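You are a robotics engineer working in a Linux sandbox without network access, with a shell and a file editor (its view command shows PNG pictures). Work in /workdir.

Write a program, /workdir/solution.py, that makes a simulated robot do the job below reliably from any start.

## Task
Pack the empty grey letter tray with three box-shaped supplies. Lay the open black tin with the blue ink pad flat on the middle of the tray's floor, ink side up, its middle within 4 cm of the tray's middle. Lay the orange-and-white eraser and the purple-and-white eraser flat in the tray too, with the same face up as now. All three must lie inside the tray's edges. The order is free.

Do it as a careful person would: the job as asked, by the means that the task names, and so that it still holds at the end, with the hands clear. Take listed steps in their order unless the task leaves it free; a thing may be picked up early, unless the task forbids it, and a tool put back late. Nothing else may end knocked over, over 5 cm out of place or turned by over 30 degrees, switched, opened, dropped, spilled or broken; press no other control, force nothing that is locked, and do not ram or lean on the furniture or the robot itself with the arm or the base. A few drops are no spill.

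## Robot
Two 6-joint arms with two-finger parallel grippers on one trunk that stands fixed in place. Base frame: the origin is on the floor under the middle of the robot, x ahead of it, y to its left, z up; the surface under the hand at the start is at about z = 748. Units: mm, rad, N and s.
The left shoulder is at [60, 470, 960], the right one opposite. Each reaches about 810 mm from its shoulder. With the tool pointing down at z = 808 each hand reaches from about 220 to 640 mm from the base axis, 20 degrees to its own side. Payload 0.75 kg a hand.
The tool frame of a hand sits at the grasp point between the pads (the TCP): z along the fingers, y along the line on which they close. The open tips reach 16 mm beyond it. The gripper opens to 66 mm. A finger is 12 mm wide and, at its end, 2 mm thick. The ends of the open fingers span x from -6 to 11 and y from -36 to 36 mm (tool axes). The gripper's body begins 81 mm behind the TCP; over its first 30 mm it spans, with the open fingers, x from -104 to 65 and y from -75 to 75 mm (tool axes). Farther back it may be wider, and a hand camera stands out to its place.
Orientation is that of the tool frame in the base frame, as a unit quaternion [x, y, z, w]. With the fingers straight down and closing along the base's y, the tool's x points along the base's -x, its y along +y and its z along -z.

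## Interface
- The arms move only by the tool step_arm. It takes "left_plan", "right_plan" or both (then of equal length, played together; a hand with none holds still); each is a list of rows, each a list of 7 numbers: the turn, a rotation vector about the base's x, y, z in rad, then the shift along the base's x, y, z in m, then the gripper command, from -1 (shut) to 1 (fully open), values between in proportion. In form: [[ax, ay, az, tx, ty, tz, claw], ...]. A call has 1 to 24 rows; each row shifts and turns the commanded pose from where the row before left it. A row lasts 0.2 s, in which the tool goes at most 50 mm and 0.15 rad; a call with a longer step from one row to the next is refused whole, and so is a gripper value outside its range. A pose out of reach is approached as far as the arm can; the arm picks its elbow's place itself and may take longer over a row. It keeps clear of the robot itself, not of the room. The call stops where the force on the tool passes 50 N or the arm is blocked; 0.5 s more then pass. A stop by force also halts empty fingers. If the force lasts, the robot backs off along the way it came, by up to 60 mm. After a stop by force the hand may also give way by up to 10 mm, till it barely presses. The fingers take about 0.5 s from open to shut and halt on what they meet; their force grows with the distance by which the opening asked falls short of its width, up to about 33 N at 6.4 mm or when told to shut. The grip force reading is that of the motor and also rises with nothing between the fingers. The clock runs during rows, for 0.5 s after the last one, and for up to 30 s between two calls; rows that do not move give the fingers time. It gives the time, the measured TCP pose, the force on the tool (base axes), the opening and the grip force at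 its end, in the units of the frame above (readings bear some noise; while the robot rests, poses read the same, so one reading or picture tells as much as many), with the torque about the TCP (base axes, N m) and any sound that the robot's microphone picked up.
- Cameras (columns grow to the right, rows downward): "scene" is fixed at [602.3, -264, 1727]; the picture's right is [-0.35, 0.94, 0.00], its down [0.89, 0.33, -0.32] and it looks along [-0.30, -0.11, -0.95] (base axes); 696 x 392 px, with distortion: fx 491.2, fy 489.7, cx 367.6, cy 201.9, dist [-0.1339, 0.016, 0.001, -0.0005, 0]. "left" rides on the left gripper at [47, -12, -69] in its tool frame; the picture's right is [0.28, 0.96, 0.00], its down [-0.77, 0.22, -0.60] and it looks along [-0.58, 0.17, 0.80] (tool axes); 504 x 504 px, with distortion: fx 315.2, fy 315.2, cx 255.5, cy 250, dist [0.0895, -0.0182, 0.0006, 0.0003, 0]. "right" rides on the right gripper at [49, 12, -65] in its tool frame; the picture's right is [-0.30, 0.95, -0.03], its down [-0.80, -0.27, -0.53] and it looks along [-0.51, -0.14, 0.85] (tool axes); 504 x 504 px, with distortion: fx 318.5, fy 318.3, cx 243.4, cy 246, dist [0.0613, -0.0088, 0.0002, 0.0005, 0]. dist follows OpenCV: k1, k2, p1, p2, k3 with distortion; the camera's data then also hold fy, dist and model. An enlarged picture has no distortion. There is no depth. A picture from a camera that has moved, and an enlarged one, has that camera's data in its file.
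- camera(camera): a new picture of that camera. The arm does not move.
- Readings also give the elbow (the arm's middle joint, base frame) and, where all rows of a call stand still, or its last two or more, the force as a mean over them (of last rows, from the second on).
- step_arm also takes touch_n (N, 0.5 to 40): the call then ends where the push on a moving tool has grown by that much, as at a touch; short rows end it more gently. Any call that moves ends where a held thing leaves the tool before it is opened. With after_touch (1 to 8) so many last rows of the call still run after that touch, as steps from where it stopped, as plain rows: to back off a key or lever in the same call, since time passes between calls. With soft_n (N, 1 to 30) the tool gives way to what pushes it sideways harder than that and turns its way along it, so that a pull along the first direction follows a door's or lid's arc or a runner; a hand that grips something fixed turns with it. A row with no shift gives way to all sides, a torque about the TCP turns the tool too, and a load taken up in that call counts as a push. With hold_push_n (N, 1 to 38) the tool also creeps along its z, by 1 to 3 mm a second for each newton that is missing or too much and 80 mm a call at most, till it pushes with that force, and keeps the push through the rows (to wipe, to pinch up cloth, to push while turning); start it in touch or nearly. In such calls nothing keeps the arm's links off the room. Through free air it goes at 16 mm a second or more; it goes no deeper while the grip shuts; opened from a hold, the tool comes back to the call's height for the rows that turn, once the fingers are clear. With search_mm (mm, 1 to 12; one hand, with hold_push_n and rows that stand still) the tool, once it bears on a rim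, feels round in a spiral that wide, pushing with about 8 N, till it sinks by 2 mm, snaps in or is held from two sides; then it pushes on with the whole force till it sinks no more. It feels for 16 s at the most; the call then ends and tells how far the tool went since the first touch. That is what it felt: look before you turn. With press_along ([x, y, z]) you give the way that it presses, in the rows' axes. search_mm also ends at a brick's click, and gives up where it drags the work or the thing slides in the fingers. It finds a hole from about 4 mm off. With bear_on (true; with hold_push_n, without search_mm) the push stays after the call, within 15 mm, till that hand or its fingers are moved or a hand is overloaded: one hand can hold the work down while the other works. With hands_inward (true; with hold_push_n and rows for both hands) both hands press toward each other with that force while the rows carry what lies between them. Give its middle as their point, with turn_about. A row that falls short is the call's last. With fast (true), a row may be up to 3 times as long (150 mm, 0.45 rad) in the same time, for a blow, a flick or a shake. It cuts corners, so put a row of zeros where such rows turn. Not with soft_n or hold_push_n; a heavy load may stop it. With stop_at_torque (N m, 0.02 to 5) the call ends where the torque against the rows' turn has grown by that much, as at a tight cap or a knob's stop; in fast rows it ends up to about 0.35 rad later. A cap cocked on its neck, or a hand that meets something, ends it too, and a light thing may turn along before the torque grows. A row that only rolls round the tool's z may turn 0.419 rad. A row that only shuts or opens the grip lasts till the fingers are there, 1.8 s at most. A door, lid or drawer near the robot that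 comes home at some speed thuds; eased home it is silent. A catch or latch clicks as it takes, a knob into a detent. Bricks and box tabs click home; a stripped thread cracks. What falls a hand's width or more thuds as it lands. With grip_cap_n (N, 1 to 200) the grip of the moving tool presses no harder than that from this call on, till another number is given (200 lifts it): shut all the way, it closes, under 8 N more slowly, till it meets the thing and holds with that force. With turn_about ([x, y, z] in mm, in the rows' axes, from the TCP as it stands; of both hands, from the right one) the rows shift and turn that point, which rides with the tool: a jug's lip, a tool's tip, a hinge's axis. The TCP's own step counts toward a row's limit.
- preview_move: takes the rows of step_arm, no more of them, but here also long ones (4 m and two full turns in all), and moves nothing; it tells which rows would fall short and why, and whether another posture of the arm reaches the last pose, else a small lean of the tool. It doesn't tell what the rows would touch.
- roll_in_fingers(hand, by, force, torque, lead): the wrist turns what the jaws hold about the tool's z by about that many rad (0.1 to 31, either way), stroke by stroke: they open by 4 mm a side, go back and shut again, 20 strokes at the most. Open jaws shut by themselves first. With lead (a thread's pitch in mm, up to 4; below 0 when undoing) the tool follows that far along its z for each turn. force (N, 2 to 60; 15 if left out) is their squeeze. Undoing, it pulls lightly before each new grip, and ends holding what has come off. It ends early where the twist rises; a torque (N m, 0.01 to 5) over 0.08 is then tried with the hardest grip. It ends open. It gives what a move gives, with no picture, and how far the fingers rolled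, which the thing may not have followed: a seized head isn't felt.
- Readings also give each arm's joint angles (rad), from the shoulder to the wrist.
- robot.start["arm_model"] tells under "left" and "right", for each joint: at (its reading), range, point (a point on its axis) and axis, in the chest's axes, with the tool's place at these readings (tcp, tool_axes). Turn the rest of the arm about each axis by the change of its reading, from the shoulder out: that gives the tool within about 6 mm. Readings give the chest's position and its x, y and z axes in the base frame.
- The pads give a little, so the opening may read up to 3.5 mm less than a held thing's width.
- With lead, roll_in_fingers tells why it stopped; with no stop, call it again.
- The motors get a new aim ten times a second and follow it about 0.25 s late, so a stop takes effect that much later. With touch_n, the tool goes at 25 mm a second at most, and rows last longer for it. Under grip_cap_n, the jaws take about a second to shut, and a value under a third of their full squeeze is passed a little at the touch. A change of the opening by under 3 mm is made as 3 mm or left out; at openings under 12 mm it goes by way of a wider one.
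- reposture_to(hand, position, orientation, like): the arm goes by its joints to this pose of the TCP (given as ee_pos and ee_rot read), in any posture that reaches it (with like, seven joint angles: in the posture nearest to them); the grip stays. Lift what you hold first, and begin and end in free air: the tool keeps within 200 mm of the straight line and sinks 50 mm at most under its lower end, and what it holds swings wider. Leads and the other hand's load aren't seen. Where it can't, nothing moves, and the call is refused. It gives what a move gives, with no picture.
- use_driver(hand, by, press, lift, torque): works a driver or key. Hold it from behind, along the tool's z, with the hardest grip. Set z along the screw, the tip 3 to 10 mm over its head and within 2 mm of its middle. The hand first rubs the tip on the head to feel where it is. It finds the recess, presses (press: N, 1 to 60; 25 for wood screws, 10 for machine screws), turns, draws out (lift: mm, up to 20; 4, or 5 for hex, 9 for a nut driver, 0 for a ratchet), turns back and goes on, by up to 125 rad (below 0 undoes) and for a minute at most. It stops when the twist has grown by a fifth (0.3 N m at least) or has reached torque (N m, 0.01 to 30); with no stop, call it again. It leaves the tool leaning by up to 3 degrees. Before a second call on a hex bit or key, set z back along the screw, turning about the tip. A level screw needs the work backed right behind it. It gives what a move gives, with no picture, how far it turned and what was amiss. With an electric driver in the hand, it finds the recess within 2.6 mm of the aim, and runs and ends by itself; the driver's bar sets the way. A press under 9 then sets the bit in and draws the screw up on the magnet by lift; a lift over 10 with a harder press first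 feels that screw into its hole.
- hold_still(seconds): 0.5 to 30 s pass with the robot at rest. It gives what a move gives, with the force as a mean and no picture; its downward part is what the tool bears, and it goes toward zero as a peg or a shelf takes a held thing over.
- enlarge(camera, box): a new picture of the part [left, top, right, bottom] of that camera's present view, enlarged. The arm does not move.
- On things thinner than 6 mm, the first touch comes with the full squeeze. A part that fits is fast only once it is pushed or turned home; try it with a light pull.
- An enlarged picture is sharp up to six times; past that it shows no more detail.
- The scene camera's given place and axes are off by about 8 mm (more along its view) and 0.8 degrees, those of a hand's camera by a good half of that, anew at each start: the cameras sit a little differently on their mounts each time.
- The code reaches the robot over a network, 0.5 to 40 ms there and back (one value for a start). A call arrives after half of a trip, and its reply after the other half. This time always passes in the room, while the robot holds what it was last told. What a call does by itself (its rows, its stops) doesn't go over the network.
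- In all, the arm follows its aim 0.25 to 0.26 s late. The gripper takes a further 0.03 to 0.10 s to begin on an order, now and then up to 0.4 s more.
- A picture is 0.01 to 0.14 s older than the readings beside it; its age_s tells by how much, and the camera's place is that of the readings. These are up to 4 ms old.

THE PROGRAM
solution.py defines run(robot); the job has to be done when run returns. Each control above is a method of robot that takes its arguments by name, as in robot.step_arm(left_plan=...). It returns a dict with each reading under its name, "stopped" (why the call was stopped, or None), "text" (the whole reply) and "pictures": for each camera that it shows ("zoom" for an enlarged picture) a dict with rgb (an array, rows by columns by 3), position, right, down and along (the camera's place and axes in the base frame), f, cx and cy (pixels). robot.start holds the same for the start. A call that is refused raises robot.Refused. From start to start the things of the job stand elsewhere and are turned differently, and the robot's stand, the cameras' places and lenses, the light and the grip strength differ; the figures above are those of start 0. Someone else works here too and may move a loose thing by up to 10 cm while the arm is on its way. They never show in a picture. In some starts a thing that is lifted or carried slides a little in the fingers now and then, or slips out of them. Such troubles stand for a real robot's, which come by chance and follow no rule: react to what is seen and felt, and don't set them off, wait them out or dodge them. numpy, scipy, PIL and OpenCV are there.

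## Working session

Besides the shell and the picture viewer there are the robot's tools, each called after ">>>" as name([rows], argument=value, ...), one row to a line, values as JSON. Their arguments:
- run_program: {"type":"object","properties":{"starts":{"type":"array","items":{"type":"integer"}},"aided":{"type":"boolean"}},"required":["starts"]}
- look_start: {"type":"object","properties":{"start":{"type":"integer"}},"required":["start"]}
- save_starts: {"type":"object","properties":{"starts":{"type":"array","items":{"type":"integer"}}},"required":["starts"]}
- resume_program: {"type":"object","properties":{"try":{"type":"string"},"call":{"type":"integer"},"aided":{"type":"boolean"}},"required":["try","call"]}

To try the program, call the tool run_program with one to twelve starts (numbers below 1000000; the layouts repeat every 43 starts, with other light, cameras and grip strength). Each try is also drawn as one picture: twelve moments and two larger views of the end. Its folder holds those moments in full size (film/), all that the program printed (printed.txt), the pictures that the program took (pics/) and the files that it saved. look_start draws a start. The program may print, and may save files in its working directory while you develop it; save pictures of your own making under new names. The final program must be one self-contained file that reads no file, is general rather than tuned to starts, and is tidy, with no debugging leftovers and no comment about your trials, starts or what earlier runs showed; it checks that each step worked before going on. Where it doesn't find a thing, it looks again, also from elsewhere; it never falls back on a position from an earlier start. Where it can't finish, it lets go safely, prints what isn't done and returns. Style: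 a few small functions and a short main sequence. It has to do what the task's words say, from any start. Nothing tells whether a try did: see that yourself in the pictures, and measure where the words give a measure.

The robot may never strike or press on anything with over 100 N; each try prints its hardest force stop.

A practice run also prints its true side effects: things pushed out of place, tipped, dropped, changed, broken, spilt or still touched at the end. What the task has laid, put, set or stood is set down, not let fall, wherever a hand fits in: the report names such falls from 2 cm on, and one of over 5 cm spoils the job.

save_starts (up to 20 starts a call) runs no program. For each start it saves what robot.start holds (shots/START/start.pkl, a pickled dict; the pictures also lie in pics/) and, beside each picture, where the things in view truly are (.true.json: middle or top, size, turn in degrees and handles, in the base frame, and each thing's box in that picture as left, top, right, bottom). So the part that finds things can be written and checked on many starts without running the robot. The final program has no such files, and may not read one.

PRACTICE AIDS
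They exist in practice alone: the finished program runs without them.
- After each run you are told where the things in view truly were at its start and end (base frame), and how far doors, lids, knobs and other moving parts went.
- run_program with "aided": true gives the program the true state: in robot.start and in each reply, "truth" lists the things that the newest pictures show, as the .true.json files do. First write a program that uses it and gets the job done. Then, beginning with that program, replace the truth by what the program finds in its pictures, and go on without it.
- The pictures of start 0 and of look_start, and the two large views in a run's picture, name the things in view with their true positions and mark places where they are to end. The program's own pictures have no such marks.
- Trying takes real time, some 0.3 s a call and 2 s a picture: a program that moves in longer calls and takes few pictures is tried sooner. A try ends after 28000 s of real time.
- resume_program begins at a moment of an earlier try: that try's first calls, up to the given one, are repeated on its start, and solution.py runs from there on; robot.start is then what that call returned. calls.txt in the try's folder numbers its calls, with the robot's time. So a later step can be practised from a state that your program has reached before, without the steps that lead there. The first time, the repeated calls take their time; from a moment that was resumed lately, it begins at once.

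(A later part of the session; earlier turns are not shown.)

```bash
cd /workdir && cat parts/d_job.py parts/z_dev.py; cat exp_head.py
```

```text
# ---------------------------------------------------------------- the steps

def sight(world, arm, thing):
    """Where the hand's camera sees the thing now."""
    pic, fingers = arm.look()
    expected = world.places[thing]
    place = find_thing(pic, thing, expected[2], fingers, expected)
    if place is None:
        raise Retry("it is not under the hand")
    return place


def confirm(world, arm, thing):
    """Correct the known places by the hand's camera; a large difference calls for a new survey."""
    expected, place = world.places[thing], sight(world, arm, thing)
    if apart(place, expected) > 22 or abs(wrapped(place[3] - expected[3])) > 0.3:
        world.sighting = (thing, expected, place)
        raise Retry("it is not where it was expected")
    world.shift(place[:2] - expected[:2])
    expected[3] = place[3]


def search(world, thing):
    """Look for a thing with the hands' cameras, from several sides."""
    for bearing, radius in ((0.5, 270), (0.95, 300), (0.0, 270), (0.9, 480)):
        for arm in world.arms:
            inward = -bearing * np.sign(arm.shoulder[1])
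            view = np.array([inward, radius, DESK_GUESS + 210, inward, 0, 0])
            arm.swing(view)
            arm.move(arm.from_polar(view))
            pic, fingers = arm.look()
            arm.park()
            world.places[thing] = find_thing(pic, thing, world.desk, fingers)
            if world.places[thing] is not None:
                return
    raise Retry("it was not found")


def approach(world, thing, plan):
    """Bring the open fingers down round the thing, looking at it on the way."""
    arm = plan.arm

    def over(height):
        pose = arm.unwound(placed(world.places[thing], plan.grasp))
        return pose if height is None else pose + UP * (world.desk + height - pose[2])

    view = over(HOVER + 10)
    view[:2] -= 50 * tool_axis(view)[:2]
    arm.swing(arm.to_polar(view))
    arm.move(view)
    confirm(world, arm, thing)
    arm.move(over(HOVER))
    arm.opening = plan.opening
    arm.move(over(thing.height + 22 + world.desk_doubt), 0.5)
    confirm(world, arm, thing)
    for _ in range(3):
        goal = over(None)
        arm.move(np.r_[arm.aim[:2] + goal[:2] - arm.pose()[:2], arm.aim[2] - 3, goal[3:]])
        above = arm.touch_down(goal, world.desk_doubt)
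        world.places[thing][2] += above
        confirm(world, arm, thing)
        along, across = turned((over(None) - arm.pose())[:2], -goal[3])
        if abs(along) < 10 and abs(across) < 7:
            world.places[thing][2] -= above
            world.level(world.desk + above)
            return
        world.places[thing][2] -= above
        arm.rise_to(goal[2] + 40)
    raise Retry("the fingers did not come down round it")


def check_held(arm, thing):
    least, most = (0.8, 12) if thing is TIN else (16, 36)
    if not least < arm.reading("gripper_width") < most:
        raise Retry("it is not in the fingers")


def lift(world, thing, plan):
    """Shut the fingers and raise the thing above the tray's rim."""
    arm, place = plan.arm, world.places[thing]
    plan.grasp[0] = turned(arm.pose()[:2] - place[:2], -place[3])[0]
    world.set_down.discard(thing)
    arm.grip(0)
    check_held(arm, thing)
    under_stand = STAND[1][0] + 25 - to_base(place, corners(thing.half))[:, 0].min()
    if under_stand > 0:
        arm.move(np.r_[arm.aim[0] + under_stand, arm.aim[1], arm.pose()[2] + 6, arm.aim[3:]], 0.3)
    arm.rise_to(world.desk + HOVER - 6)
    check_held(arm, thing)


def lay(world, thing, plan):
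    """Carry the thing over its target, lower it till it rests and let go."""
    arm = plan.arm
    goal = arm.unwound(placed(placed(world.tray, plan.target), as_held(plan.grasp)))
    arm.move(goal + UP * (world.desk + HOVER - goal[2]), 0.8)
    check_held(arm, thing)
    arm.move(goal + UP * 30, 0.5)
    check_held(arm, thing)
    arm.move(arm.aim + np.r_[goal[:2] - arm.pose()[:2], -3, 0, 0, 0])
    arm.touch_down(goal, 8)
    check_held(arm, thing)
    arm.grip(RELEASE)
    world.set_down.add(thing)


def withdraw(world, arm):
    """Set down what may still be held, and rise clear."""
    for _ in range(3):
        try:
            if arm.opening == 0:
                if arm.reading("gripper_width") > 0.8:
                    pose = arm.pose()
                    arm.touch_down(pose + UP * (world.desk - pose[2]), pose[2] - world.desk)
                arm.grip(min(arm.reading("gripper_width") + 20, FULLY_OPEN))
            arm.rise_to(world.desk + HOVER)
            arm.opening = FULLY_OPEN
            return
        except Retry as trouble:
            print(f"withdrawing the {arm.side} hand: {trouble}")


def pack(world, thing):
    if world.places[thing] is None:
        search(world, thing)
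    plan = make_plan(world, thing)
    try:
        approach(world, thing, plan)
        lift(world, thing, plan)
        lay(world, thing, plan)
    finally:
        withdraw(world, plan.arm)


def run(robot):
    world, tries = World(robot), dict.fromkeys(THINGS, 0)
    for _ in range(24):
        try:
            world.survey()
            waiting = [thing for thing in THINGS if not world.is_packed(thing) and tries[thing] < 7]
            if not waiting:
                break
            tries[waiting[0]] += 1
            print(f"packing the {waiting[0].name}")
            pack(world, waiting[0])
        except (Retry, robot.Refused) as trouble:
            print(f"looking again: {trouble}")
    missing = [thing.name for thing in THINGS if not world.is_packed(thing)]
    print("not done: " + ", ".join(missing) if missing else "all three lie in the tray")


# ================= development logging
import pickle, time
np.set_printoptions(suppress=True, precision=1, linewidth=200)
USE_TRUTH = False
_truth = {}
_W = {}
def _note(r):
    T = [t for t in (r.get('truth') or []) if 'centre' in t]
    er = [t for t in T if t['name'] == 'eraser']
    for t in T:
        if t['name'] in ('ink pad', 'out tray'): _truth[t['name']] = t
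    if len(er) == 2: _truth['orange eraser'], _truth['purple eraser'] = er
    elif er and 'orange eraser' in _truth:
        _truth[min(('orange eraser', 'purple eraser'), key=lambda n: np.linalg.norm(np.subtract(_truth[n]['centre'], er[0]['centre'])) - (60 if n == _W.get('name') else 0))] = er[0]
def _t(name):
    t = _truth.get(name)
    return f"{t['centre']} y{t['yaw']} t{t['tilt']}" if t else ''
class _Robot:
    def __init__(s, r): s.r = r; s.start = r.start; s.Refused = r.Refused; s.n = 0; _note(r.start)
    def __getattr__(s, k):
        def f(**a):
            r = getattr(s.r, k)(**a); s.n += 1; _note(r); return r
        return f
_find = find_thing
def find_thing(pic, thing, z, hidden=None, expected=None):
    p = _find(pic, thing, z, hidden, expected); t = _truth.get(thing.name)
    e = '' if p is None or not t else f"err {p[:2]-t['centre'][:2]} {np.degrees(wrapped(p[3]-np.radians(t['yaw']))):.0f}deg dz {z-t['foot_top_z'][0]:.0f} tilt {t['tilt']}"
    if hidden is not None or 'dist' not in pic or p is None:
        print(f"  [{_W['r'].n}] see {'hand' if hidden is not None else 'scene'} {thing.name} {p} {e}")
    if hidden is not None: pickle.dump((pic, thing.name, z, hidden, expected, t), open(f"look_{_W['r'].n:03d}.pkl", 'wb'))
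    if USE_TRUTH and t: return np.array([*t['centre'][:2], z, np.radians(t['yaw'])])
    return p
_ftray = find_tray
def find_tray(pic, desk, *a):
    p, sc = _ftray(pic, desk, *a); t = _truth.get('out tray')
    print(f"  [{_W['r'].n}] see tray {p} {sc:.2f}", '' if not t or p is None else f"err {p[:2]-t['centre'][:2]}")
    if USE_TRUTH and t: return np.array([*t['centre'][:2], desk, np.radians(t['yaw'])]), 1
    return p, sc
_plan = make_plan
def make_plan(world, thing):
    t0 = time.time(); _W['name'] = thing.name; p = _plan(world, thing)
    print(f"  PLAN {thing.name} {p.arm.side} at {p.grasp[:3]} ypr {np.degrees(p.grasp[3:])} open {p.opening} target {p.target[:2]} {np.degrees(p.target[3]):.0f} ({time.time()-t0:.1f}s)")
    return p
_send = Arm.send
def _s(a, rows):
    try: _send(a, rows)
    finally:
        p = a.pose()
        open('moves.txt', 'a').write(f"[{_W['r'].n}] t{a.reply['clock']} {a.side} n{len(rows)} d{np.sum(rows,0)[3:]*1000} -> {p[:3]} {np.degrees(p[3:])} F{a.reading('ft_force')} w{a.reading('gripper_width')}/{a.opening} g{a.reading('grip_force')} {a.reply['stopped'] or ''} {[l for l in a.reply['text'].splitlines() if not l.startswith(('left_','right_','chest','clock')) and 'joints allow' not in l]}\n")
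Arm.send = _s
_td = Arm.touch_down
def _t2(a, goal, *s):
    h = _td(a, goal, *s); print(f"  [{_W['r'].n}] touch {h:.1f} at {a.pose()[:3]} off {(a.pose()-goal)[:2]} lag {a.pose()[2]-a.aim[2]:.1f} F {a.reading('ft_force')}"); return h
Arm.touch_down = _t2
_ch = check_held
def check_held(arm, thing):
    if _truth: arm.robot.camera(camera=arm.side)
    print(f"  [{_W['r'].n}] held? w {arm.reading('gripper_width')} tip {arm.pose()[:3]} {_t(thing.name)}"); _ch(arm, thing)
_run = run
def run(robot):
    _W['r'] = _Robot(robot); _run(_W['r'])
import numpy as np
from scipy.spatial.transform import Rotation as Rot
DOWN=np.diag([-1.,1,-1])
def Rz(a): return Rot.from_euler('z',a).as_matrix()
def run(robot):
    st=robot.start
    cur={'p':np.array(st['right_ee_pos']),'R':Rot.from_quat(st['right_ee_rot']).as_matrix()}
    def show(tag,r): print(tag,r['clock'],r['right_ee_pos'],r['right_ft_force'],r['right_gripper_width'],r['right_grip_force'],r['stopped'])
    def go(p,R,w=66,step=40,quiet=False,**k):
        g=w/33-1
        d=np.array(p)-cur['p']; w=Rot.from_matrix(R@cur['R'].T).as_rotvec()
        n=int(max(np.linalg.norm(d)/step,np.linalg.norm(w)/.14))+1
        r=robot.step_arm(right_plan=[[*(w/n),*(d/n/1000),g]]*n,**k)
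        cur['p']=np.array(p,float);cur['R']=R
        if not quiet: show(np.round(p,1),r)
        return r
    def tin(cam='right'):
        t=[t for t in robot.camera(camera=cam)['truth'] if t['name']=='ink pad'][0]
        print('   TIN',t['centre'],t['yaw'],t['tilt'],t['foot_top_z'])
        c=np.array(t['centre']);c[2]=t['foot_top_z'][0]+16
        return c,np.radians(t['yaw'])
```

View /workdir/start0/pics/000_scene.png

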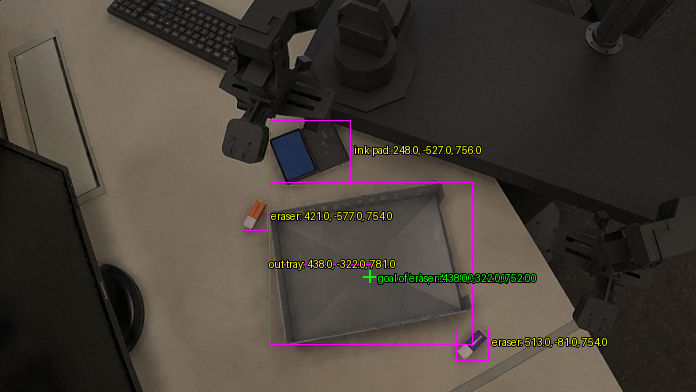

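```bash
cd /workdir && ls runs runs/010* && ls runs/010*/* | head -60; cat runs/010*/*/printed.txt 2>/dev/null | head -60 || cat runs/010*/printed.txt | head -60; cat tp.py; cat tf.py; cat lst.py
```

```text
runs:
002_start7
003_start7
004_start9
005_start9
006_start0
007_start13
008_start13
009_start13
010_start9

runs/010_start9:
calls.txt
film
film.png
look_011.pkl
look_014.pkl
look_027.pkl
look_043.pkl
look_046.pkl
look_056.pkl
look_075.pkl
look_078.pkl
look_088.pkl
look_107.pkl
look_110.pkl
look_119.pkl
look_135.pkl
look_138.pkl
look_141.pkl
look_144.pkl
look_176.pkl
look_185.pkl
look_194.pkl
look_197.pkl
look_222.pkl
look_225.pkl
look_250.pkl
look_253.pkl
look_278.pkl
look_281.pkl
look_306.pkl
look_309.pkl
look_334.pkl
look_337.pkl
look_362.pkl
look_365.pkl
look_390.pkl
look_393.pkl
look_420.pkl
look_423.pkl
look_448.pkl
look_451.pkl
look_476.pkl
look_479.pkl
look_504.pkl
look_507.pkl
look_532.pkl
look_535.pkl
look_561.pkl
look_564.pkl
moves.txt
pics
printed.txt
solution.py
runs/010_start9/calls.txt
runs/010_start9/film.png
runs/010_start9/look_011.pkl
runs/010_start9/look_014.pkl
runs/010_start9/look_027.pkl
runs/010_start9/look_043.pkl
runs/010_start9/look_046.pkl
runs/010_start9/look_056.pkl
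runs/010_start9/look_075.pkl
runs/010_start9/look_078.pkl
runs/010_start9/look_088.pkl
runs/010_start9/look_107.pkl
runs/010_start9/look_110.pkl
runs/010_start9/look_119.pkl
runs/010_start9/look_135.pkl
runs/010_start9/look_138.pkl
runs/010_start9/look_141.pkl
runs/010_start9/look_144.pkl
runs/010_start9/look_176.pkl
runs/010_start9/look_185.pkl
runs/010_start9/look_194.pkl
runs/010_start9/look_197.pkl
runs/010_start9/look_222.pkl
runs/010_start9/look_225.pkl
runs/010_start9/look_250.pkl
runs/010_start9/look_253.pkl
runs/010_start9/look_278.pkl
runs/010_start9/look_281.pkl
runs/010_start9/look_306.pkl
runs/010_start9/look_309.pkl
runs/010_start9/look_334.pkl
runs/010_start9/look_337.pkl
runs/010_start9/look_362.pkl
runs/010_start9/look_365.pkl
runs/010_start9/look_390.pkl
runs/010_start9/look_393.pkl
runs/010_start9/look_420.pkl
runs/010_start9/look_423.pkl
runs/010_start9/look_448.pkl
runs/010_start9/look_451.pkl
runs/010_start9/look_476.pkl
runs/010_start9/look_479.pkl
runs/010_start9/look_504.pkl
runs/010_start9/look_507.pkl
runs/010_start9/look_532.pkl
runs/010_start9/look_535.pkl
runs/010_start9/look_561.pkl
runs/010_start9/look_564.pkl
runs/010_start9/moves.txt
runs/010_start9/printed.txt
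runs/010_start9/solution.py

runs/010_start9/film:
00_0s.png
01_41s.png
02_88s.png
03_121s.png
04_182s.png
05_249s.png
06_341s.png
import pickle,json,time,sys,os
exec(''.join(open(f'parts/{n}.py').read() for n in('a_vision','b_arm','c_plan','d_job')))
np.set_printoptions(suppress=True,precision=0)
class R: pass
for s in sorted(map(int,os.listdir('shots'))):
    r=R();r.start=pickle.load(open(f'shots/{s}/start.pkl','rb'))
    T=[t for t in json.load(open(f'shots/{s}/pics/000_scene.true.json'))['things'] if 'centre' in t]
    w=World(r);pl=lambda t:np.array([*t['centre'][:2],t['foot_top_z'][0],np.radians(t['yaw'])])
    w.tray=pl(T[3]);w.desk=w.tray[2]
    for th,t in zip(THINGS,T): w.places[th]=pl(t)
    o=f'{s:2d}'
    for th in THINGS:
        t0=time.time()
        try: p=make_plan(w,th)
        except Retry as e: o+=' | NONE';continue
        a=p.arm.unwound(placed(w.places[th],p.grasp));b=p.arm.unwound(placed(placed(w.tray,p.target),as_held(p.grasp)))
        ca=pose_cost(w,p.arm,th,a[None],p.opening,False)[0];cb=pose_cost(w,p.arm,th,b[None],RELEASE,True)[0]
        o+=f" | {p.arm.side[0]} x{p.grasp[0]:.0f} s{np.degrees(wrapped(2*p.grasp[3])/2):.0f} p{np.degrees(p.grasp[4]):.0f} r{np.degrees(p.grasp[5]):.0f} o{p.opening:.0f} t{p.target[0]:.0f},{p.target[1]:.0f} dy{np.degrees(b[3]-a[3]):.0f} c{ca:.0f},{cb:.0f} {time.time()-t0:.1f}s"
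        w.places[th]=placed(w.tray,p.target);w.set_down.add(th)
    print(o)
import pickle
exec(''.join(open(f'parts/{n}.py').read() for n in('a_vision','b_arm')))
class R: pass
ims=[]
for s in (0,1,2,7,9,13):
    r=R();r.start=pickle.load(open(f'shots/{s}/start.pkl','rb'))
    for h in('left','right'):
        a=Arm(r,h);p=r.start['pictures'][h];im=(255*(p['rgb']/255)**.6).astype(np.uint8);q=a.pose()
        for side in(-1,1):
            uv=project(p,q[:3]+tool_turn(q).apply(finger_points(66,side,(0,30,60))))
            cv2.polylines(im,[cv2.convexHull(uv.astype(np.int32))],True,(255,0,0))
        ims.append(im[100:400])
cv2.imwrite('/tmp/b.png',cv2.resize(np.vstack([np.hstack(ims[i:i+4]) for i in(0,4,8)])[...,::-1],None,fx=.75,fy=.75,interpolation=cv2.INTER_AREA))
import pickle,json,glob,sys,os
import numpy as np
from PIL import Image
S=sorted(int(x) for x in os.listdir('shots'))
for s in S:
    d=pickle.load(open(f'shots/{s}/start.pkl','rb'))
    t=json.load(open(f'shots/{s}/pics/000_scene.true.json'))['things']
    print(s,d['left_ee_pos'],d['right_ee_pos'],d['pictures']['scene']['position'],d['pictures']['scene']['along'],d['pictures']['scene']['f'])
    for x in t:
        if 'centre' in x: print('    ',x['name'],x['centre'],x['size'],x['yaw'],x['tilt'],x['foot_top_z'])
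for k in range(0,len(S),6):
    im=Image.new('RGB',(696*2,392*3))
    for i,s in enumerate(S[k:k+6]):
        d=pickle.load(open(f'shots/{s}/start.pkl','rb'))
        im.paste(Image.fromarray(d['pictures']['scene']['rgb']),(696*(i%2),392*(i//2)))
    im.save(f'/tmp/m{k//6}.png')
```

```bash
cd /workdir && head -50 runs/010_start9/printed.txt; sed -n 1,40p runs/010_start9/moves.txt; ls runs/010_start9/pics | head -30; python tp.py
```

```text
  [5] see tray [520.   27.5 749.    1.4] 0.87 err [ -1.  -22.5]
  [6] see scene ink pad [ 441.9 -268.6  749.    -0.9] err [  3.9 -20.6] -0deg dz 3 tilt 0
  [7] see scene orange eraser [392.6 251.3 749.    1.6] err [  3.6 -18.7] -1deg dz 3 tilt 0
  [8] see scene purple eraser [ 616.5 -171.6  749.     1.2] err [  4.5 -20.6] 1deg dz 3 tilt 0
packing the ink pad
  PLAN ink pad right at [ 0.  -3.  16.3] ypr [ 0. 34.  0.] open 34.0 target [0. 0.] 150 (0.8s)
  [11] see hand ink pad [ 433.3 -232.8  749.    -0.9] err [-4.7 15.2] 3deg dz 3 tilt 0
  [14] see hand ink pad [ 432.8 -232.4  749.    -0.9] err [-5.2 15.6] 2deg dz 3 tilt 0
  [26] touch -1.2 at [ 435.4 -251.4  764.1] off [-0.2 -1.6] lag 9.8 F [-10.5  -9.2  13. ]
  [27] see hand ink pad [ 434.6 -227.6  747.8   -0.9] err [-4.4 20.4] 1deg dz 1 tilt 0
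  [29] held? w 1.9 tip [ 437.3 -250.2  764.4] [438.0, -249.0, 755.0] y-55.0 t0
looking again: stopped in row 5 (right hand): the held thing left the tool; the commanded pose is now the measured one
  [36] see tray [520.   27.5 747.8   1.4] 0.86 err [ -1.  -22.5]
  [37] see scene ink pad [ 447.8 -257.4  747.8   -1. ] err [  4.8 -21.4] 0deg dz 1 tilt 0
  [38] see scene orange eraser [393.5 251.5 747.8   1.6] err [  4.5 -18.5] -2deg dz 2 tilt 0
  [39] see scene purple eraser [ 617.6 -171.8  747.8    1.2] err [  5.6 -20.8] 1deg dz 2 tilt 0
packing the ink pad
  PLAN ink pad right at [ 0.  -3.  16.3] ypr [180.  34.   0.] open 34.0 target [0. 0.] 330 (0.9s)
  [43] see hand ink pad [ 449.  -238.1  747.8   -1. ] err [ 6.  -2.1] 3deg dz 1 tilt 0
  [46] see hand ink pad [ 448.  -239.4  747.8   -1. ] err [ 5.  -3.4] 3deg dz 1 tilt 0
  [55] touch -1.1 at [ 440.2 -237.4  763. ] off [-0.2  0.1] lag 10.4 F [-14.1  -5.9  12.9]
  [56] see hand ink pad [ 449.1 -240.6  746.7   -1. ] err [ 4.1 -5.6] 2deg dz -0 tilt 0
  [58] held? w 18.5 tip [ 442.4 -235.9  763.6] [449.0, -232.0, 754.0] y-59.0 t0
  [61] touch 17.8 at [ 440.9 -237.   764.5] off [-1.5 -1.1] lag 5.9 F [-15.   -4.2   7.9]
looking again: it is not in the fingers
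  [68] see tray [522.5  30.  746.7   1.4] 0.87 err [  1.5 -20. ]
  [69] see scene ink pad [ 444.7 -260.   746.7   -1. ] err [  6.7 -20. ] 0deg dz -0 tilt 0
  [70] see scene orange eraser [395.3 252.8 746.7   1.6] err [  6.3 -17.2] -1deg dz 1 tilt 0
  [71] see scene purple eraser [ 619.7 -170.9  746.7    1.2] err [  7.7 -19.9] 1deg dz 1 tilt 0
packing the ink pad
  PLAN ink pad right at [ 0.  -3.  16.3] ypr [180.  34.   0.] open 34.0 target [0. 0.] 330 (0.8s)
  [75] see hand ink pad [ 443.4 -241.3  746.7   -1. ] err [ 5.4 -1.3] 2deg dz -0 tilt 0
  [78] see hand ink pad [ 442.1 -243.   746.7   -1. ] err [ 4.1 -3. ] 3deg dz -0 tilt 0
  [87] touch 0.2 at [ 435.  -240.9  763.2] off [-0.4  0.6] lag 11.7 F [-13.5  -5.2  13. ]
  [88] see hand ink pad [ 442.9 -244.7  746.9   -1. ] err [ 4.9 -5.7] 2deg dz -0 tilt 0
  [90] held? w 17.0 tip [ 436.4 -239.8  763.5] [443.0, -236.0, 754.0] y-60.0 t0
  [93] touch 17.4 at [ 434.  -239.9  764.3] off [-2.4 -0. ] lag 5.8 F [-7.5 -2.1 10.8]
looking again: it is not in the fingers
  [100] see tray [522.5  30.  746.9   1.4] 0.87 err [  1.5 -20. ]
  [101] see scene ink pad [ 435.5 -262.2  746.9   -1. ] err [  6.5 -19.2] 0deg dz -0 tilt 0
  [102] see scene orange eraser [395.3 253.7 746.9   1.6] err [  6.3 -16.3] -1deg dz 1 tilt 0
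  [103] see scene purple eraser [ 619.7 -169.8  746.9    1.2] err [  7.7 -18.8] 1deg dz 1 tilt 0
packing the ink pad
  PLAN ink pad right at [ 0.  -3.  16.3] ypr [180.  34.   0.] open 34.0 target [0. 0.] 330 (0.8s)
  [107] see hand ink pad [ 434.8 -244.2  746.9   -1. ] err [ 5.8 -1.2] 2deg dz -0 tilt 0
  [110] see hand ink pad [ 433.3 -246.3  746.9   -1. ] err [ 4.3 -3.3] 3deg dz -0 tilt 0
  [118] touch 0.1 at [ 424.7 -244.3  763.3] off [-1.7  0.2] lag 9.1 F [-12.5  -5.1  10.9]
  [119] see hand ink pad [ 434.8 -248.2  747.    -1. ] err [ 4.8 -6.2] 2deg dz -0 tilt 0
  [121] held? w 1.9 tip [ 427.9 -242.2  764.6] [428.0, -243.0, 755.0] y-61.0 t0
  [124] held? w 1.9 tip [ 423.3 -245.   849.8] [423.0, -246.0, 839.0] y-61.0 t2
[1] t1.9 left n7 d[-115.4  151.8  -37.5] -> [224.2 255.6 963.2] [-0.  -0.1  0.2] F[ 7.7 -9.4  4. ] w65.9/66.0 g0.1  []
[2] t5.3 left n14 d[ 59.3 367.3   0. ] -> [280.2 620.2 965.3] [34.6 -0.  -0.8] F[-7.1 -6.1 -5.2] w65.9/66.0 g0.0  []
[3] t7.0 right n6 d[-79.8 -95.3 -96.7] -> [ 232.7 -262.7  959.6] [ 0.  -0.5 -0.7] F[ 9.6 11.   3. ] w65.9/66.0 g0.0  []
[4] t10.2 right n13 d[  50.1 -360.     0. ] -> [ 281.4 -619.5  959.5] [-34.3  -0.7   0.7] F[ 3.9 -1.9 -2.4] w65.9/66.0 g0.0  []
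[9] t15.0 right n13 d[-48.4 358.5   0. ] -> [ 233.2 -266.3  959.7] [-53.9   1.   -0.7] F[ 3.9  3.4 -1.1] w65.9/66.0 g0.1  []
[10] t17.0 right n7 d[179.5  43.9 -94.7] -> [ 415.7 -228.1  868.5] [-53.6  34.4  -0.2] F[-11.  -13.    0.6] w65.9/66.0 g0.1  []
[12] t17.8 right n1 d[ 16.4 -22.6 -10. ] -> [ 433.1 -247.6  861.5] [-54.   34.4   0.4] F[2.3 4.  5.2] w65.9/66.0 g0.1  []
[13] t19.1 right n4 d[  0.    0.  -55.5] -> [ 435.4 -249.   807.3] [-53.5  34.7   0.4] F[2.1 3.6 5.7] w34.0/34.0 g0.1  []
[15] t19.9 right n1 d[ 0.2 -0.8 -3. ] -> [ 435.3 -250.1  804.7] [-53.5  34.7   0.4] F[1.1 3.8 5.4] w34.0/34.0 g0.1  []
[16] t20.9 right n2 d[  0.    0.  -19.2] -> [ 435.1 -250.1  785.1] [-53.5  34.7   0.4] F[2.7 3.  5.9] w34.0/34.0 g0.1  []
[17] t21.6 right n1 d[ 0.2  0.1 -2.5] -> [ 435.3 -250.1  782.4] [-53.5  34.7   0.4] F[1.2 3.  4.6] w34.0/34.0 g0.1  []
[18] t22.3 right n1 d[ 0.1  0.1 -2.5] -> [ 435.5 -250.5  780.2] [-53.5  34.8   0.3] F[1.2 2.4 5.7] w34.0/34.0 g0.0  []
[19] t23.1 right n1 d[ 0.   0.3 -2.5] -> [ 435.5 -250.3  778. ] [-53.5  34.7   0.4] F[2.  2.  5.2] w34.0/34.0 g0.1  []
[20] t23.8 right n1 d[ 0.   0.2 -2.5] -> [ 435.7 -250.3  776. ] [-53.5  34.7   0.4] F[2.3 3.2 4.8] w34.0/34.0 g0.1  []
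[21] t24.6 right n1 d[-0.   0.2 -2.5] -> [ 435.5 -250.4  773. ] [-53.5  34.7   0.4] F[2.2 2.9 6.2] w34.0/34.0 g0.0  []
[22] t25.3 right n1 d[ 0.   0.2 -2.5] -> [ 435.1 -250.9  769.8] [-53.5  34.8   0.2] F[0.3 1.9 5.5] w34.0/34.0 g0.0  []
[23] t26.1 right n1 d[ 0.2  0.5 -2.5] -> [ 435.2 -251.1  766.8] [-53.5  34.7   0.2] F[0.3 1.2 5.4] w34.0/34.0 g0.1  []
[24] t26.8 right n1 d[ 0.2  0.5 -2.5] -> [ 434.4 -251.6  764.2] [-53.6  34.8  -0. ] F[-3.3 -3.2  6. ] w34.0/34.0 g0.0  []
[25] t27.5 right n1 d[ 0.5  0.7 -2.5] -> [ 434.7 -251.6  763.9] [-53.5  34.9  -0. ] F[-10.   -9.2  10.8] w34.0/34.0 g0.5  []
[26] t28.3 right n1 d[ 0.   0.  -2.5] -> [ 435.4 -251.4  764.1] [-53.3  35.    0. ] F[-10.5  -9.2  13. ] w34.4/34.0 g0.5  []
[28] t31.5 right n1 d[0. 0. 0.] -> [ 437.3 -250.2  764.4] [-53.1  35.1   0.6] F[-6.5 -5.2 11.6] w1.9/0 g33.4  []
[30] t33.6 right n5 d[ 0.   0.  85.4] -> [ 430.9 -254.1  825.5] [-53.8  35.1  -1.9] F[ 1.5  1.5 -0.7] w0.0/0 g23.8 stopped in row 5 (right hand): the held thing left the tool; the commanded pose is now the measured one ['stopped in row 5 (right hand): the held thing left the tool; the commanded pose is now the measured one']
[31] t34.5 right n1 d[0. 0. 0.] -> [ 430.9 -254.1  825.5] [-53.8  35.1  -1.9] F[ 1.1  0.8 -0.1] w20.0/20.0 g0.1  []
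[32] t35.5 right n2 d[ 0.   0.  30.3] -> [ 428.  -258.   843.2] [-53.9  35.6  -3.6] F[-0.8 -0.6 -9.4] w20.0/20.0 g0.0  []
[33] t36.2 right n1 d[ 0.   0.  12.6] -> [ 428.5 -257.5  855. ] [-53.9  35.6  -3.6] F[-0.5 -1.1 -9.7] w20.0/20.0 g0.1  []
[34] t38.2 right n7 d[-180.3  -27.4   93.5] -> [ 251.5 -271.3  960.7] [-54.5   0.5  -0.3] F[ 9.3 10.9  1.1] w65.9/66.0 g0.0  []
[35] t41.3 right n13 d[  37.3 -348.6    0. ] -> [ 286.5 -619.3  960.6] [-35.3  -1.4   0.9] F[12.4 -6.5  1.4] w65.9/66.0 g0.1  []
[41] t49.9 right n29 d[ 40.3 212.8   0. ] -> [ 322.4 -408.9  963.1] [119.7   0.3   1.8] F[-9.6 -3.5 -4.3] w65.9/66.0 g0.1  []
[42] t52.0 right n8 d[136.4 140.4 -95.9] -> [ 452.8 -261.2  868.2] [121.1  33.6   2. ] F[-16.7  -4.5   0.2] w65.9/66.0 g0.0  []
[44] t52.8 right n1 d[-14.4  24.  -10. ] -> [ 443.  -236.8  860.4] [121.4  33.6   1.6] F[5.7 1.5 4.4] w65.9/66.0 g0.0  []
[45] t54.1 right n4 d[  0.    0.  -63.5] -> [ 442.5 -236.3  799.5] [121.1  33.6   1.5] F[3.2 1.  5.2] w34.0/34.0 g0.1  []
[47] t55.0 right n1 d[-2.1 -1.2 -3. ] -> [ 439.9 -237.   796.2] [121.2  33.6   1.5] F[3.9 0.6 5.2] w34.0/34.0 g0.1  []
[48] t55.9 right n2 d[  0.    0.  -19.2] -> [ 439.7 -237.   777.1] [121.1  33.8   1.5] F[2.4 1.2 5.3] w34.0/34.0 g0.0  []
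[49] t56.6 right n1 d[ 0.3 -0.2 -2.5] -> [ 439.5 -236.9  773.8] [121.3  33.7   1.6] F[ 1.3 -0.5  5.5] w34.0/34.0 g0.1  []
[50] t57.4 right n1 d[ 0.4 -0.3 -2.5] -> [ 439.1 -237.5  771.4] [121.3  33.7   1.8] F[-1.5 -0.1  5.1] w34.0/34.0 g0.1  []
[51] t58.1 right n1 d[ 0.5 -0.  -2.5] -> [ 438.2 -238.1  767.5] [121.2  33.8   2. ] F[-10.1  -2.9   5.1] w34.0/34.0 g0.0  []
[52] t58.9 right n1 d[ 0.9  0.2 -2.5] -> [ 437.6 -238.5  764.2] [121.3  33.9   2.2] F[-14.6  -3.7   5.9] w34.0/34.0 g0.2  []
[53] t59.6 right n1 d[ 1.1  0.4 -2.5] -> [ 438.9 -238.2  763.4] [121.1  34.    2.1] F[-15.   -3.3   7.8] w34.0/34.0 g0.9  []
[54] t60.4 right n1 d[ 0.   0.  -2.5] -> [ 439.7 -237.8  763.1] [121.1  34.    2. ] F[-14.5  -4.6  12.6] w34.4/34.0 g1.0  []
[55] t61.1 right n1 d[ 0.   0.  -2.5] -> [ 440.2 -237.4  763. ] [120.9  34.1   2. ] F[-14.1  -5.9  12.9] w34.4/34.0 g2.0  []
000_left.json
000_left.png
000_right.json
000_right.png
000_scene.json
000_scene.png
006_scene.json
006_scene.png
007_zoom.json
007_zoom.png
008_zoom.json
008_zoom.png
009_zoom.json
009_zoom.png
013_right.json
013_right.png
016_right.json
016_right.png
031_right.json
031_right.png
033_right.json
033_right.png
042_scene.json
042_scene.png
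043_zoom.json
043_zoom.png
044_zoom.json
044_zoom.png
045_zoom.json
045_zoom.png
 0 | r x0 s0 p-8 r0 o34 t0,0 dy17 c0,0 0.1s | r x-4 s0 p0 r0 o38 t60,105 dy-55 c2,3 0.3s | r x-4 s-13 p-8 r-6 o38 t-60,-105 dy-16 c6,2 0.3s
 1 | r x0 s0 p0 r0 o34 t0,0 dy-6 c0,0 0.1s | r x-4 s0 p22 r0 o52 t60,-105 dy-53 c0,1 0.6s | l x-16 s-13 p0 r0 o52 t-60,105 dy50 c2,2 0.6s
 2 | r x15 s0 p8 r0 o34 t0,0 dy48 c1,2 0.1s | r x-4 s0 p8 r0 o52 t60,-105 dy131 c0,3 0.4s | l x-4 s0 p0 r0 o52 t-60,-105 dy50 c1,2 0.4s
 3 | r x-15 s0 p16 r0 o34 t0,0 dy-13 c1,2 0.2s | l x-4 s0 p-8 r0 o52 t60,105 dy247 c0,6 0.6s | r x-4 s0 p0 r-19 o52 t-60,105 dy-95 c2,2 0.3s
 4 | r x-15 s0 p28 r0 o34 t10,-40 dy30 c2,5 0.8s | l x-4 s0 p8 r-6 o38 t-45,75 dy-2 c4,0 0.1s | r x-4 s0 p22 r-6 o52 t75,-135 dy32 c1,25 0.5s
 5 | r x-15 s0 p16 r0 o34 t0,0 dy-58 c1,1 0.2s | r x-4 s0 p-8 r0 o52 t60,105 dy-82 c3,3 0.4s | l x-4 s0 p0 r0 o52 t60,-105 dy11 c0,3 0.3s
 6 | r x15 s0 p8 r0 o34 t0,0 dy-2 c0,2 0.1s | l x-4 s0 p16 r0 o52 t-60,105 dy71 c0,5 0.4s | r x-16 s0 p0 r-19 o52 t45,-105 dy16 c3,4 0.6s
 7 | r x0 s0 p8 r0 o34 t0,0 dy-21 c1,0 0.1s | r x-16 s0 p0 r-6 o52 t60,-105 dy-35 c1,2 0.5s | l x-4 s13 p-8 r-6 o52 t-60,-105 dy103 c1,4 0.5s
 8 | r x-15 s0 p22 r0 o34 t0,0 dy-49 c1,1 0.2s | r x-4 s0 p0 r-19 o38 t60,-105 dy7 c8,3 0.4s | l x-4 s0 p0 r-6 o52 t-60,-105 dy29 c1,2 0.3s
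 9 | r x0 s0 p34 r0 o34 t0,0 dy102 c1,4 0.8s | l x-4 s0 p0 r0 o52 t-60,-105 dy-17 c0,3 0.3s | r x-4 s0 p22 r-6 o52 t30,-120 dy12 c3,13 0.7s
10 | r x15 s0 p-24 r0 o34 t0,0 dy188 c0,2 0.2s | r x-4 s0 p0 r0 o52 t60,-105 dy7 c0,2 0.3s | l x-4 s0 p22 r-6 o38 t-60,105 dy128 c1,1 0.4s
11 | r x0 s0 p0 r0 o34 t0,0 dy-26 c0,1 0.1s | r x-4 s0 p34 r-6 o52 t60,105 dy-58 c1,3 0.5s | l x-16 s0 p8 r-6 o38 t-45,-120 dy30 c3,7 0.7s
12 | r x0 s0 p28 r0 o34 t0,0 dy-41 c6,3 0.1s | r x-4 s0 p22 r13 o38 t75,-75 dy-24 c10,12 0.7s | l x-4 s0 p-8 r-13 o38 t-45,-105 dy59 c6,5 0.2s
13 | r x0 s0 p0 r0 o34 t0,0 dy3 c0,1 0.1s | r x-4 s0 p0 r0 o52 t-60,105 dy-11 c1,3 0.4s | l x-4 s0 p8 r6 o52 t60,105 dy-47 c2,7 0.5s
14 | r x0 s0 p8 r0 o34 t0,0 dy-32 c1,0 0.1s | l x-4 s0 p8 r0 o52 t45,105 dy23 c0,2 0.2s | r x-4 s13 p34 r19 o52 t45,-105 dy13 c4,8 0.2s
15 | r x0 s0 p8 r0 o34 t0,0 dy5 c0,0 0.1s | l x-4 s0 p0 r0 o52 t-60,-105 dy9 c0,2 0.4s | r x-4 s13 p22 r13 o52 t60,105 dy43 c3,2 0.4s
16 | r x-15 s0 p8 r0 o34 t0,0 dy-31 c1,2 0.1s | l x-4 s0 p0 r0 o52 t-60,-105 dy28 c0,2 0.3s | r x-4 s0 p0 r0 o52 t60,105 dy27 c0,2 0.4s
17 | r x0 s0 p8 r0 o34 t0,0 dy69 c0,1 0.1s | l x-4 s0 p-8 r0 o52 t-60,-105 dy124 c0,3 0.4s | r x-4 s0 p-8 r0 o52 t60,-90 dy-15 c1,5 0.4s
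18 | r x0 s0 p16 r0 o34 t0,0 dy50 c2,1 0.1s | r x-4 s0 p-8 r0 o52 t-60,90 dy-8 c0,4 0.4s | l x-16 s-13 p8 r0 o52 t75,105 dy57 c0,11 0.6s
19 | r x-15 s0 p22 r0 o34 t0,0 dy76 c1,3 0.4s | r x-4 s0 p0 r0 o52 t60,-105 dy50 c0,5 0.6s | l x-4 s13 p-8 r-13 o38 t-60,-105 dy85 c1,2 0.2s
```

```bash
cd /workdir && cat runs/009_start13/solution.py | sed -n 20,60p; cat runs/009_start13/printed.txt | head -90; ls runs/009_start13/pics
```

```text
        c=np.array(t['centre']);c[2]=t['foot_top_z'][0]+16
        return c,np.radians(t['yaw'])
    def Ry(a): return Rot.from_euler('y',a).as_matrix()
    def Rx(a): return Rot.from_euler('x',a).as_matrix()
    S=st['pictures']['scene']
    def zoom(c):
        p=S;v=c-p['position'];z=v@p['along'];u=p['cx']+p['f']*(v@p['right'])/z;w=p['cy']+p['f']*(v@p['down'])/z
        h=p['f']*170/z
        r=robot.enlarge(camera='scene',box=[int(u-h),int(w-h),int(u+h),int(w+h)]);r=robot.hold_still(seconds=.5);print('POSE',[r['right_ee_pos'],r['right_ee_rot']])
    P=np.array([600.,-320,1080])
    R=Ry(-np.pi/2)@DOWN

    def txt(r): print([l for l in r['text'].split('\n') if not l.startswith(('left','chest','right_e','right_f','right_g'))], [k for k in r if not k.startswith(('left','right_'))])
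    txt(go(P,R))
    txt(go(P,Rx(np.pi/2)@R))
    txt(robot.step_arm(right_plan=[[0,0,0,0,0,0,1]]*3))
    txt(robot.step_arm(right_plan=[[0,0,0,0.04,0,0,1]]*9))
    txt(robot.step_arm(right_plan=[[0,0,0,-0.04,0,0,1]]*9))
    print(robot.camera(camera='right').keys())
[ 600. -320. 1080.] 2.9 [596.4, -319.6, 1076.9] [-13.5, -4.8, 0.8] 65.9 0.1 None
['clock: 2.9', 'right_joint angles: [0.412, 0.19, 0.0, 1.951, -2.464, 0.663, 2.587]', "right joints allow a turn about the tool's z of: [0.349, -5.585]"] ['stopped', 'text', 'clock', "right joints allow a turn about the tool's z of", 'chest position', 'chest axes', 'truth', 'pictures']
[ 600. -320. 1080.] 4.5 [598.6, -321.8, 1079.5] [-12.6, -5.8, -0.9] 65.9 0.0 None
['clock: 4.5', 'right_joint angles: [0.415, 0.199, 0.0, 1.941, -2.44, 0.686, 3.061]', 'right hand out of reach, approached as far as the arm can: row 5 (row 5: joint 6 at its end (1 is at the shoulder); short by 1.0 mm and 0.105 rad)', "right joints allow a turn about the tool's z of: [0.0, -6.109]"] ['stopped', 'text', 'clock', 'right hand out of reach, approached as far as the arm can', "right joints allow a turn about the tool's z of", 'chest position', 'chest axes', 'truth', 'pictures']
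['clock: 5.6', 'right_mean force: [-12.7, -6.23, -0.82]', 'right_joint angles: [0.415, 0.199, 0.0, 1.939, -2.438, 0.686, 3.061]', "right joints allow a turn about the tool's z of: [0.0, -6.109]"] ['stopped', 'text', 'clock', "right joints allow a turn about the tool's z of", 'chest position', 'chest axes', 'truth', 'pictures']
['clock: 7.7', 'right_joint angles: [0.264, 1.138, 0.0, 0.288, -1.047, 0.311, 1.524]', 'right hand out of reach, approached as far as the arm can: row 6 (row 6: the arm is stretched; short by 7.0 mm and 0.0 rad)', "right joints allow a turn about the tool's z of: [1.745, -4.538]"] ['stopped', 'text', 'clock', 'right hand out of reach, approached as far as the arm can', "right joints allow a turn about the tool's z of", 'chest position', 'chest axes', 'truth', 'pictures']
['clock: 10.6', 'right_joint angles: [0.607, -0.096, 0.0, 2.327, -2.274, 0.85, 2.99]', "right joints allow a turn about the tool's z of: [0.0, -5.934]"] ['stopped', 'text', 'clock', "right joints allow a turn about the tool's z of", 'chest position', 'chest axes', 'truth', 'pictures']
dict_keys(['stopped', 'text', 'taken', 'truth', 'pictures'])
000_left.json
000_left.png
000_right.json
000_right.png
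000_scene.json
000_scene.png
008_right.json
008_right.png
```

```bash
cd /workdir && ls runs/010_start9/pics/*png | sed -n 4,24p; python mont.py /tmp/a.png 3 runs/010_start9/pics/013_right.png runs/010_start9/pics/016_right.png runs/010_start9/pics/031_right.png runs/010_start9/pics/033_right.png $(ls runs/010_start9/pics/0[5-7]*_right.png | sed -n 3,4p); cat mont.py
```

```text
runs/010_start9/pics/006_scene.png
runs/010_start9/pics/007_zoom.png
runs/010_start9/pics/008_zoom.png
runs/010_start9/pics/009_zoom.png
runs/010_start9/pics/013_right.png
runs/010_start9/pics/016_right.png
runs/010_start9/pics/031_right.png
runs/010_start9/pics/033_right.png
runs/010_start9/pics/042_scene.png
runs/010_start9/pics/043_zoom.png
runs/010_start9/pics/044_zoom.png
runs/010_start9/pics/045_zoom.png
runs/010_start9/pics/050_right.png
runs/010_start9/pics/054_right.png
runs/010_start9/pics/065_right.png
runs/010_start9/pics/068_right.png
runs/010_start9/pics/080_scene.png
runs/010_start9/pics/081_zoom.png
runs/010_start9/pics/082_zoom.png
runs/010_start9/pics/083_zoom.png
runs/010_start9/pics/088_right.png
import sys
from PIL import Image,ImageDraw
out=sys.argv[1]; n=int(sys.argv[2]); fs=sys.argv[3:]
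ims=[Image.open(f).convert('RGB') for f in fs]
w=max(i.width for i in ims);h=max(i.height for i in ims)
M=Image.new('RGB',(w*n,h*((len(ims)+n-1)//n)))
for k,(i,f) in enumerate(zip(ims,fs)):
    ImageDraw.Draw(i).text((3,3),f[-40:],fill=(255,255,0))
    M.paste(i,(w*(k%n),h*(k//n)))
M.save(out)
```

View /tmp/a.png

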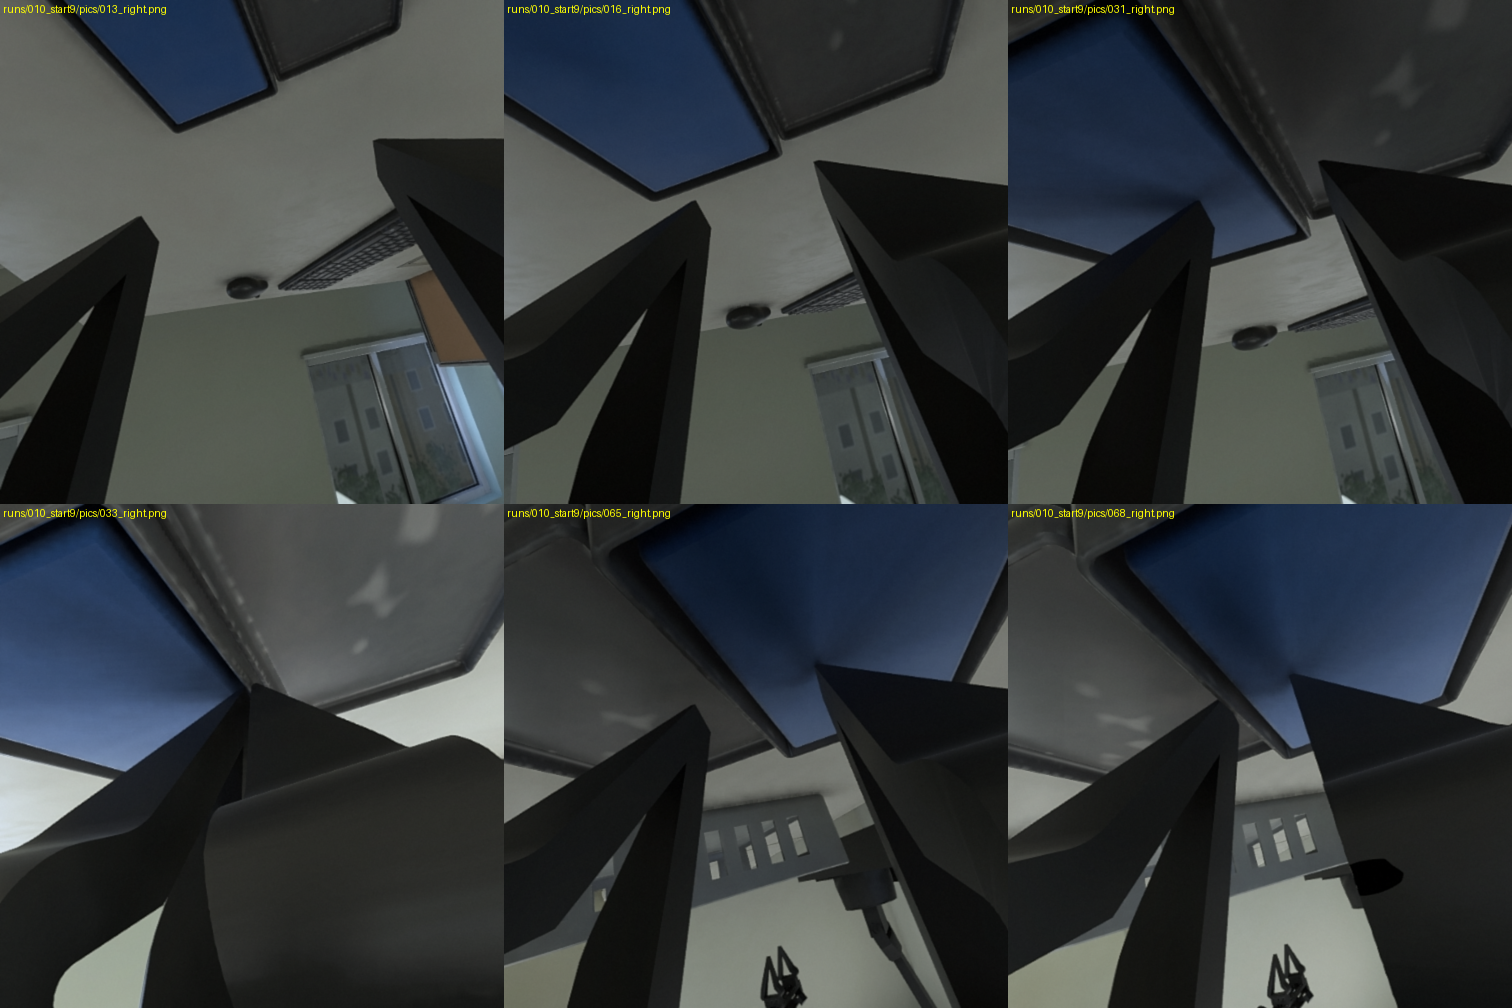

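```bash
cd /workdir && sed -n 50,62p runs/010_start9/printed.txt; grep -E '^\[(11[6-9]|12[0-9])\]' runs/010_start9/moves.txt | cut -c1-220; for i in 7 8; do echo == $i; sed -n 21,70p runs/00${i}_start13/solution.py; done; tail -70 runs/007_start13/printed.txt | cut -c1-170
```

```text
  [124] held? w 1.9 tip [ 423.3 -245.   849.8] [423.0, -246.0, 839.0] y-61.0 t2
looking again: stopped in row 13 (right hand): the held thing left the tool; the commanded pose is now the measured one
  [129] see tray [522.5  32.5 747.    1.4] 0.87 err [  1.5 -17.5]
  [129] see scene ink pad None 
  [130] see scene ink pad None 
  [131] see scene orange eraser [396.3 254.7 747.    1.6] err [  7.3 -15.3] -1deg dz 1 tilt 0
  [132] see scene purple eraser [ 620.7 -168.8  747.     1.2] err [  8.7 -17.8] 1deg dz 1 tilt 0
packing the ink pad
  PLAN ink pad right at [15.  -3.  15.8] ypr [180.  28.   0.] open 34.0 target [  0. -10.] 330 (0.1s)
  [135] see hand ink pad None 
  [138] see hand ink pad None 
  [140] touch 42.9 at [511.2 -30.1 809.7] off [0.3 9.9] lag 36.9 F [ 7.1 10.8 13.7]
  [141] see hand ink pad None 
[116] t137.7 right n1 d[ 1.1  0.3 -2.5] -> [ 423.2 -245.4  764.3] [120.2  34.1   2.1] F[-13.1  -4.5   5.4] w33.7/34.0 g0.0  []
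[117] t138.4 right n1 d[ 1.3  0.4 -2.5] -> [ 424.2 -244.6  763.4] [120.   34.2   2. ] F[-13.6  -3.8   9.6] w33.7/34.0 g0.4  []
[118] t139.2 right n1 d[ 0.   0.  -2.5] -> [ 424.7 -244.3  763.3] [119.9  34.3   1.9] F[-12.5  -5.1  10.9] w34.0/34.0 g0.6  []
[120] t140.6 right n1 d[0. 0. 0.] -> [ 427.9 -242.2  764.6] [119.6  34.4   1.5] F[-12.7  -4.   11.3] w1.9/0 g33.5  []
[122] t142.2 right n5 d[ 0.   0.  84.4] -> [ 421.7 -246.   824.2] [120.   34.6   4.2] F[ -1.3   0.1 -10.1] w1.9/0 g33.4  []
[123] t142.9 right n1 d[ 0.   0.  24.8] -> [ 423.3 -245.   849.8] [119.9  34.8   4.2] F[-1.  -0.2 -9.8] w1.9/0 g33.0  []
[125] t146.5 right n17 d[ 82.7 299.   -8.4] -> [521.6   6.  854.9] [62.1 32.5  1.5] F[-9.4 -9.5 -2.5] w0.0/0 g25.7 stopped in row 13 (right hand): the held thing left the tool; the commanded pose is now the measured one 
[126] t147.4 right n1 d[0. 0. 0.] -> [522.2   6.2 854.7] [62.1 32.7  1.5] F[ 3.5  2.6 -0.4] w20.0/20.0 g0.1  []
[127] t150.8 right n14 d[-257.5 -287.3  106.6] -> [ 264.7 -284.3  970.3] [62.6  0.7  0.3] F[ 8.5  9.2 -0.9] w65.9/66.0 g0.0  []
[128] t154.9 right n18 d[  22.3 -333.2    0. ] -> [ 285.8 -620.   970.8] [-33.5   0.5  -0.2] F[12.2 -7.5  2.7] w65.9/66.0 g0.1  []
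== 7
        return c,np.radians(t['yaw'])
    def Ry(a): return Rot.from_euler('y',a).as_matrix()
    def Rx(a): return Rot.from_euler('x',a).as_matrix()
    S=st['pictures']['scene']
    def zoom(c):
        p=S;v=c-p['position'];z=v@p['along'];u=p['cx']+p['f']*(v@p['right'])/z;w=p['cy']+p['f']*(v@p['down'])/z
        h=p['f']*170/z
        r=robot.enlarge(camera='scene',box=[int(u-h),int(w-h),int(u+h),int(w+h)]);print('POSE',[r['right_ee_pos'],r['right_ee_rot']])
    P=np.array([600.,-320,1080])
    R=Ry(-np.pi/2)@DOWN
    go(P,R);zoom(P-[90,0,0])
    go(P,Rx(np.pi/2)@R);zoom(P-[90,0,0])
    go(P,R)
    for rw in (560,580,590,598):
        R=Rz(.15)@Ry(-.4)@DOWN
        u=np.array([np.cos(.15),np.sin(.15),0])
        p=np.array([60,-470,0])+u*(rw+200*np.sin(.4))
        print('wrist radius',rw)
        for z in (920,870,860,850,920):
            r=go(p+[0,0,z],R)
        print(r['right_joint angles'])
== 8
        return c,np.radians(t['yaw'])
    def Ry(a): return Rot.from_euler('y',a).as_matrix()
    def Rx(a): return Rot.from_euler('x',a).as_matrix()
    S=st['pictures']['scene']
    def zoom(c):
        p=S;v=c-p['position'];z=v@p['along'];u=p['cx']+p['f']*(v@p['right'])/z;w=p['cy']+p['f']*(v@p['down'])/z
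        h=p['f']*170/z
        r=robot.enlarge(camera='scene',box=[int(u-h),int(w-h),int(u+h),int(w+h)]);r=robot.hold_still(seconds=.5);print('POSE',[r['right_ee_pos'],r['right_ee_rot']])
    P=np.array([600.,-320,1080])
    R=Ry(-np.pi/2)@DOWN
    go(P,R);zoom(P-[90,0,0])
    go(P,Rx(np.pi/2)@R);zoom(P-[90,0,0])
    go(P,R)
    for rw in (560,580,590,598):
        R=Rz(.15)@Ry(-.4)@DOWN
        u=np.array([np.cos(.15),np.sin(.15),0])
        p=np.array([60,-470,0])+u*(rw+200*np.sin(.4))
        print('wrist radius',rw)
        for z in (920,870,860,850,920):
            r=go(p+[0,0,z],R)
        print(r['right_joint angles'])
[ 600. -320. 1080.] 2.9 [596.1, -319.5, 1076.7] [-13.5, -4.7, 0.6] 65.9 0.1 None
Traceback (most recent call last):
  File "solution.py", line 31, in run
    go(P,R);zoom(P-[90,0,0])
            ~~~~^^^^^^^^^^^^
  File "solution.py", line 28, in zoom
    r=robot.enlarge(camera='scene',box=[int(u-h),int(w-h),int(u+h),int(w+h)]);print('POSE',[r['right_ee_pos'],r['right_ee_rot']])
                                                                                            ~^^^^^^^^^^^^^^^^
KeyError: 'right_ee_pos'
```

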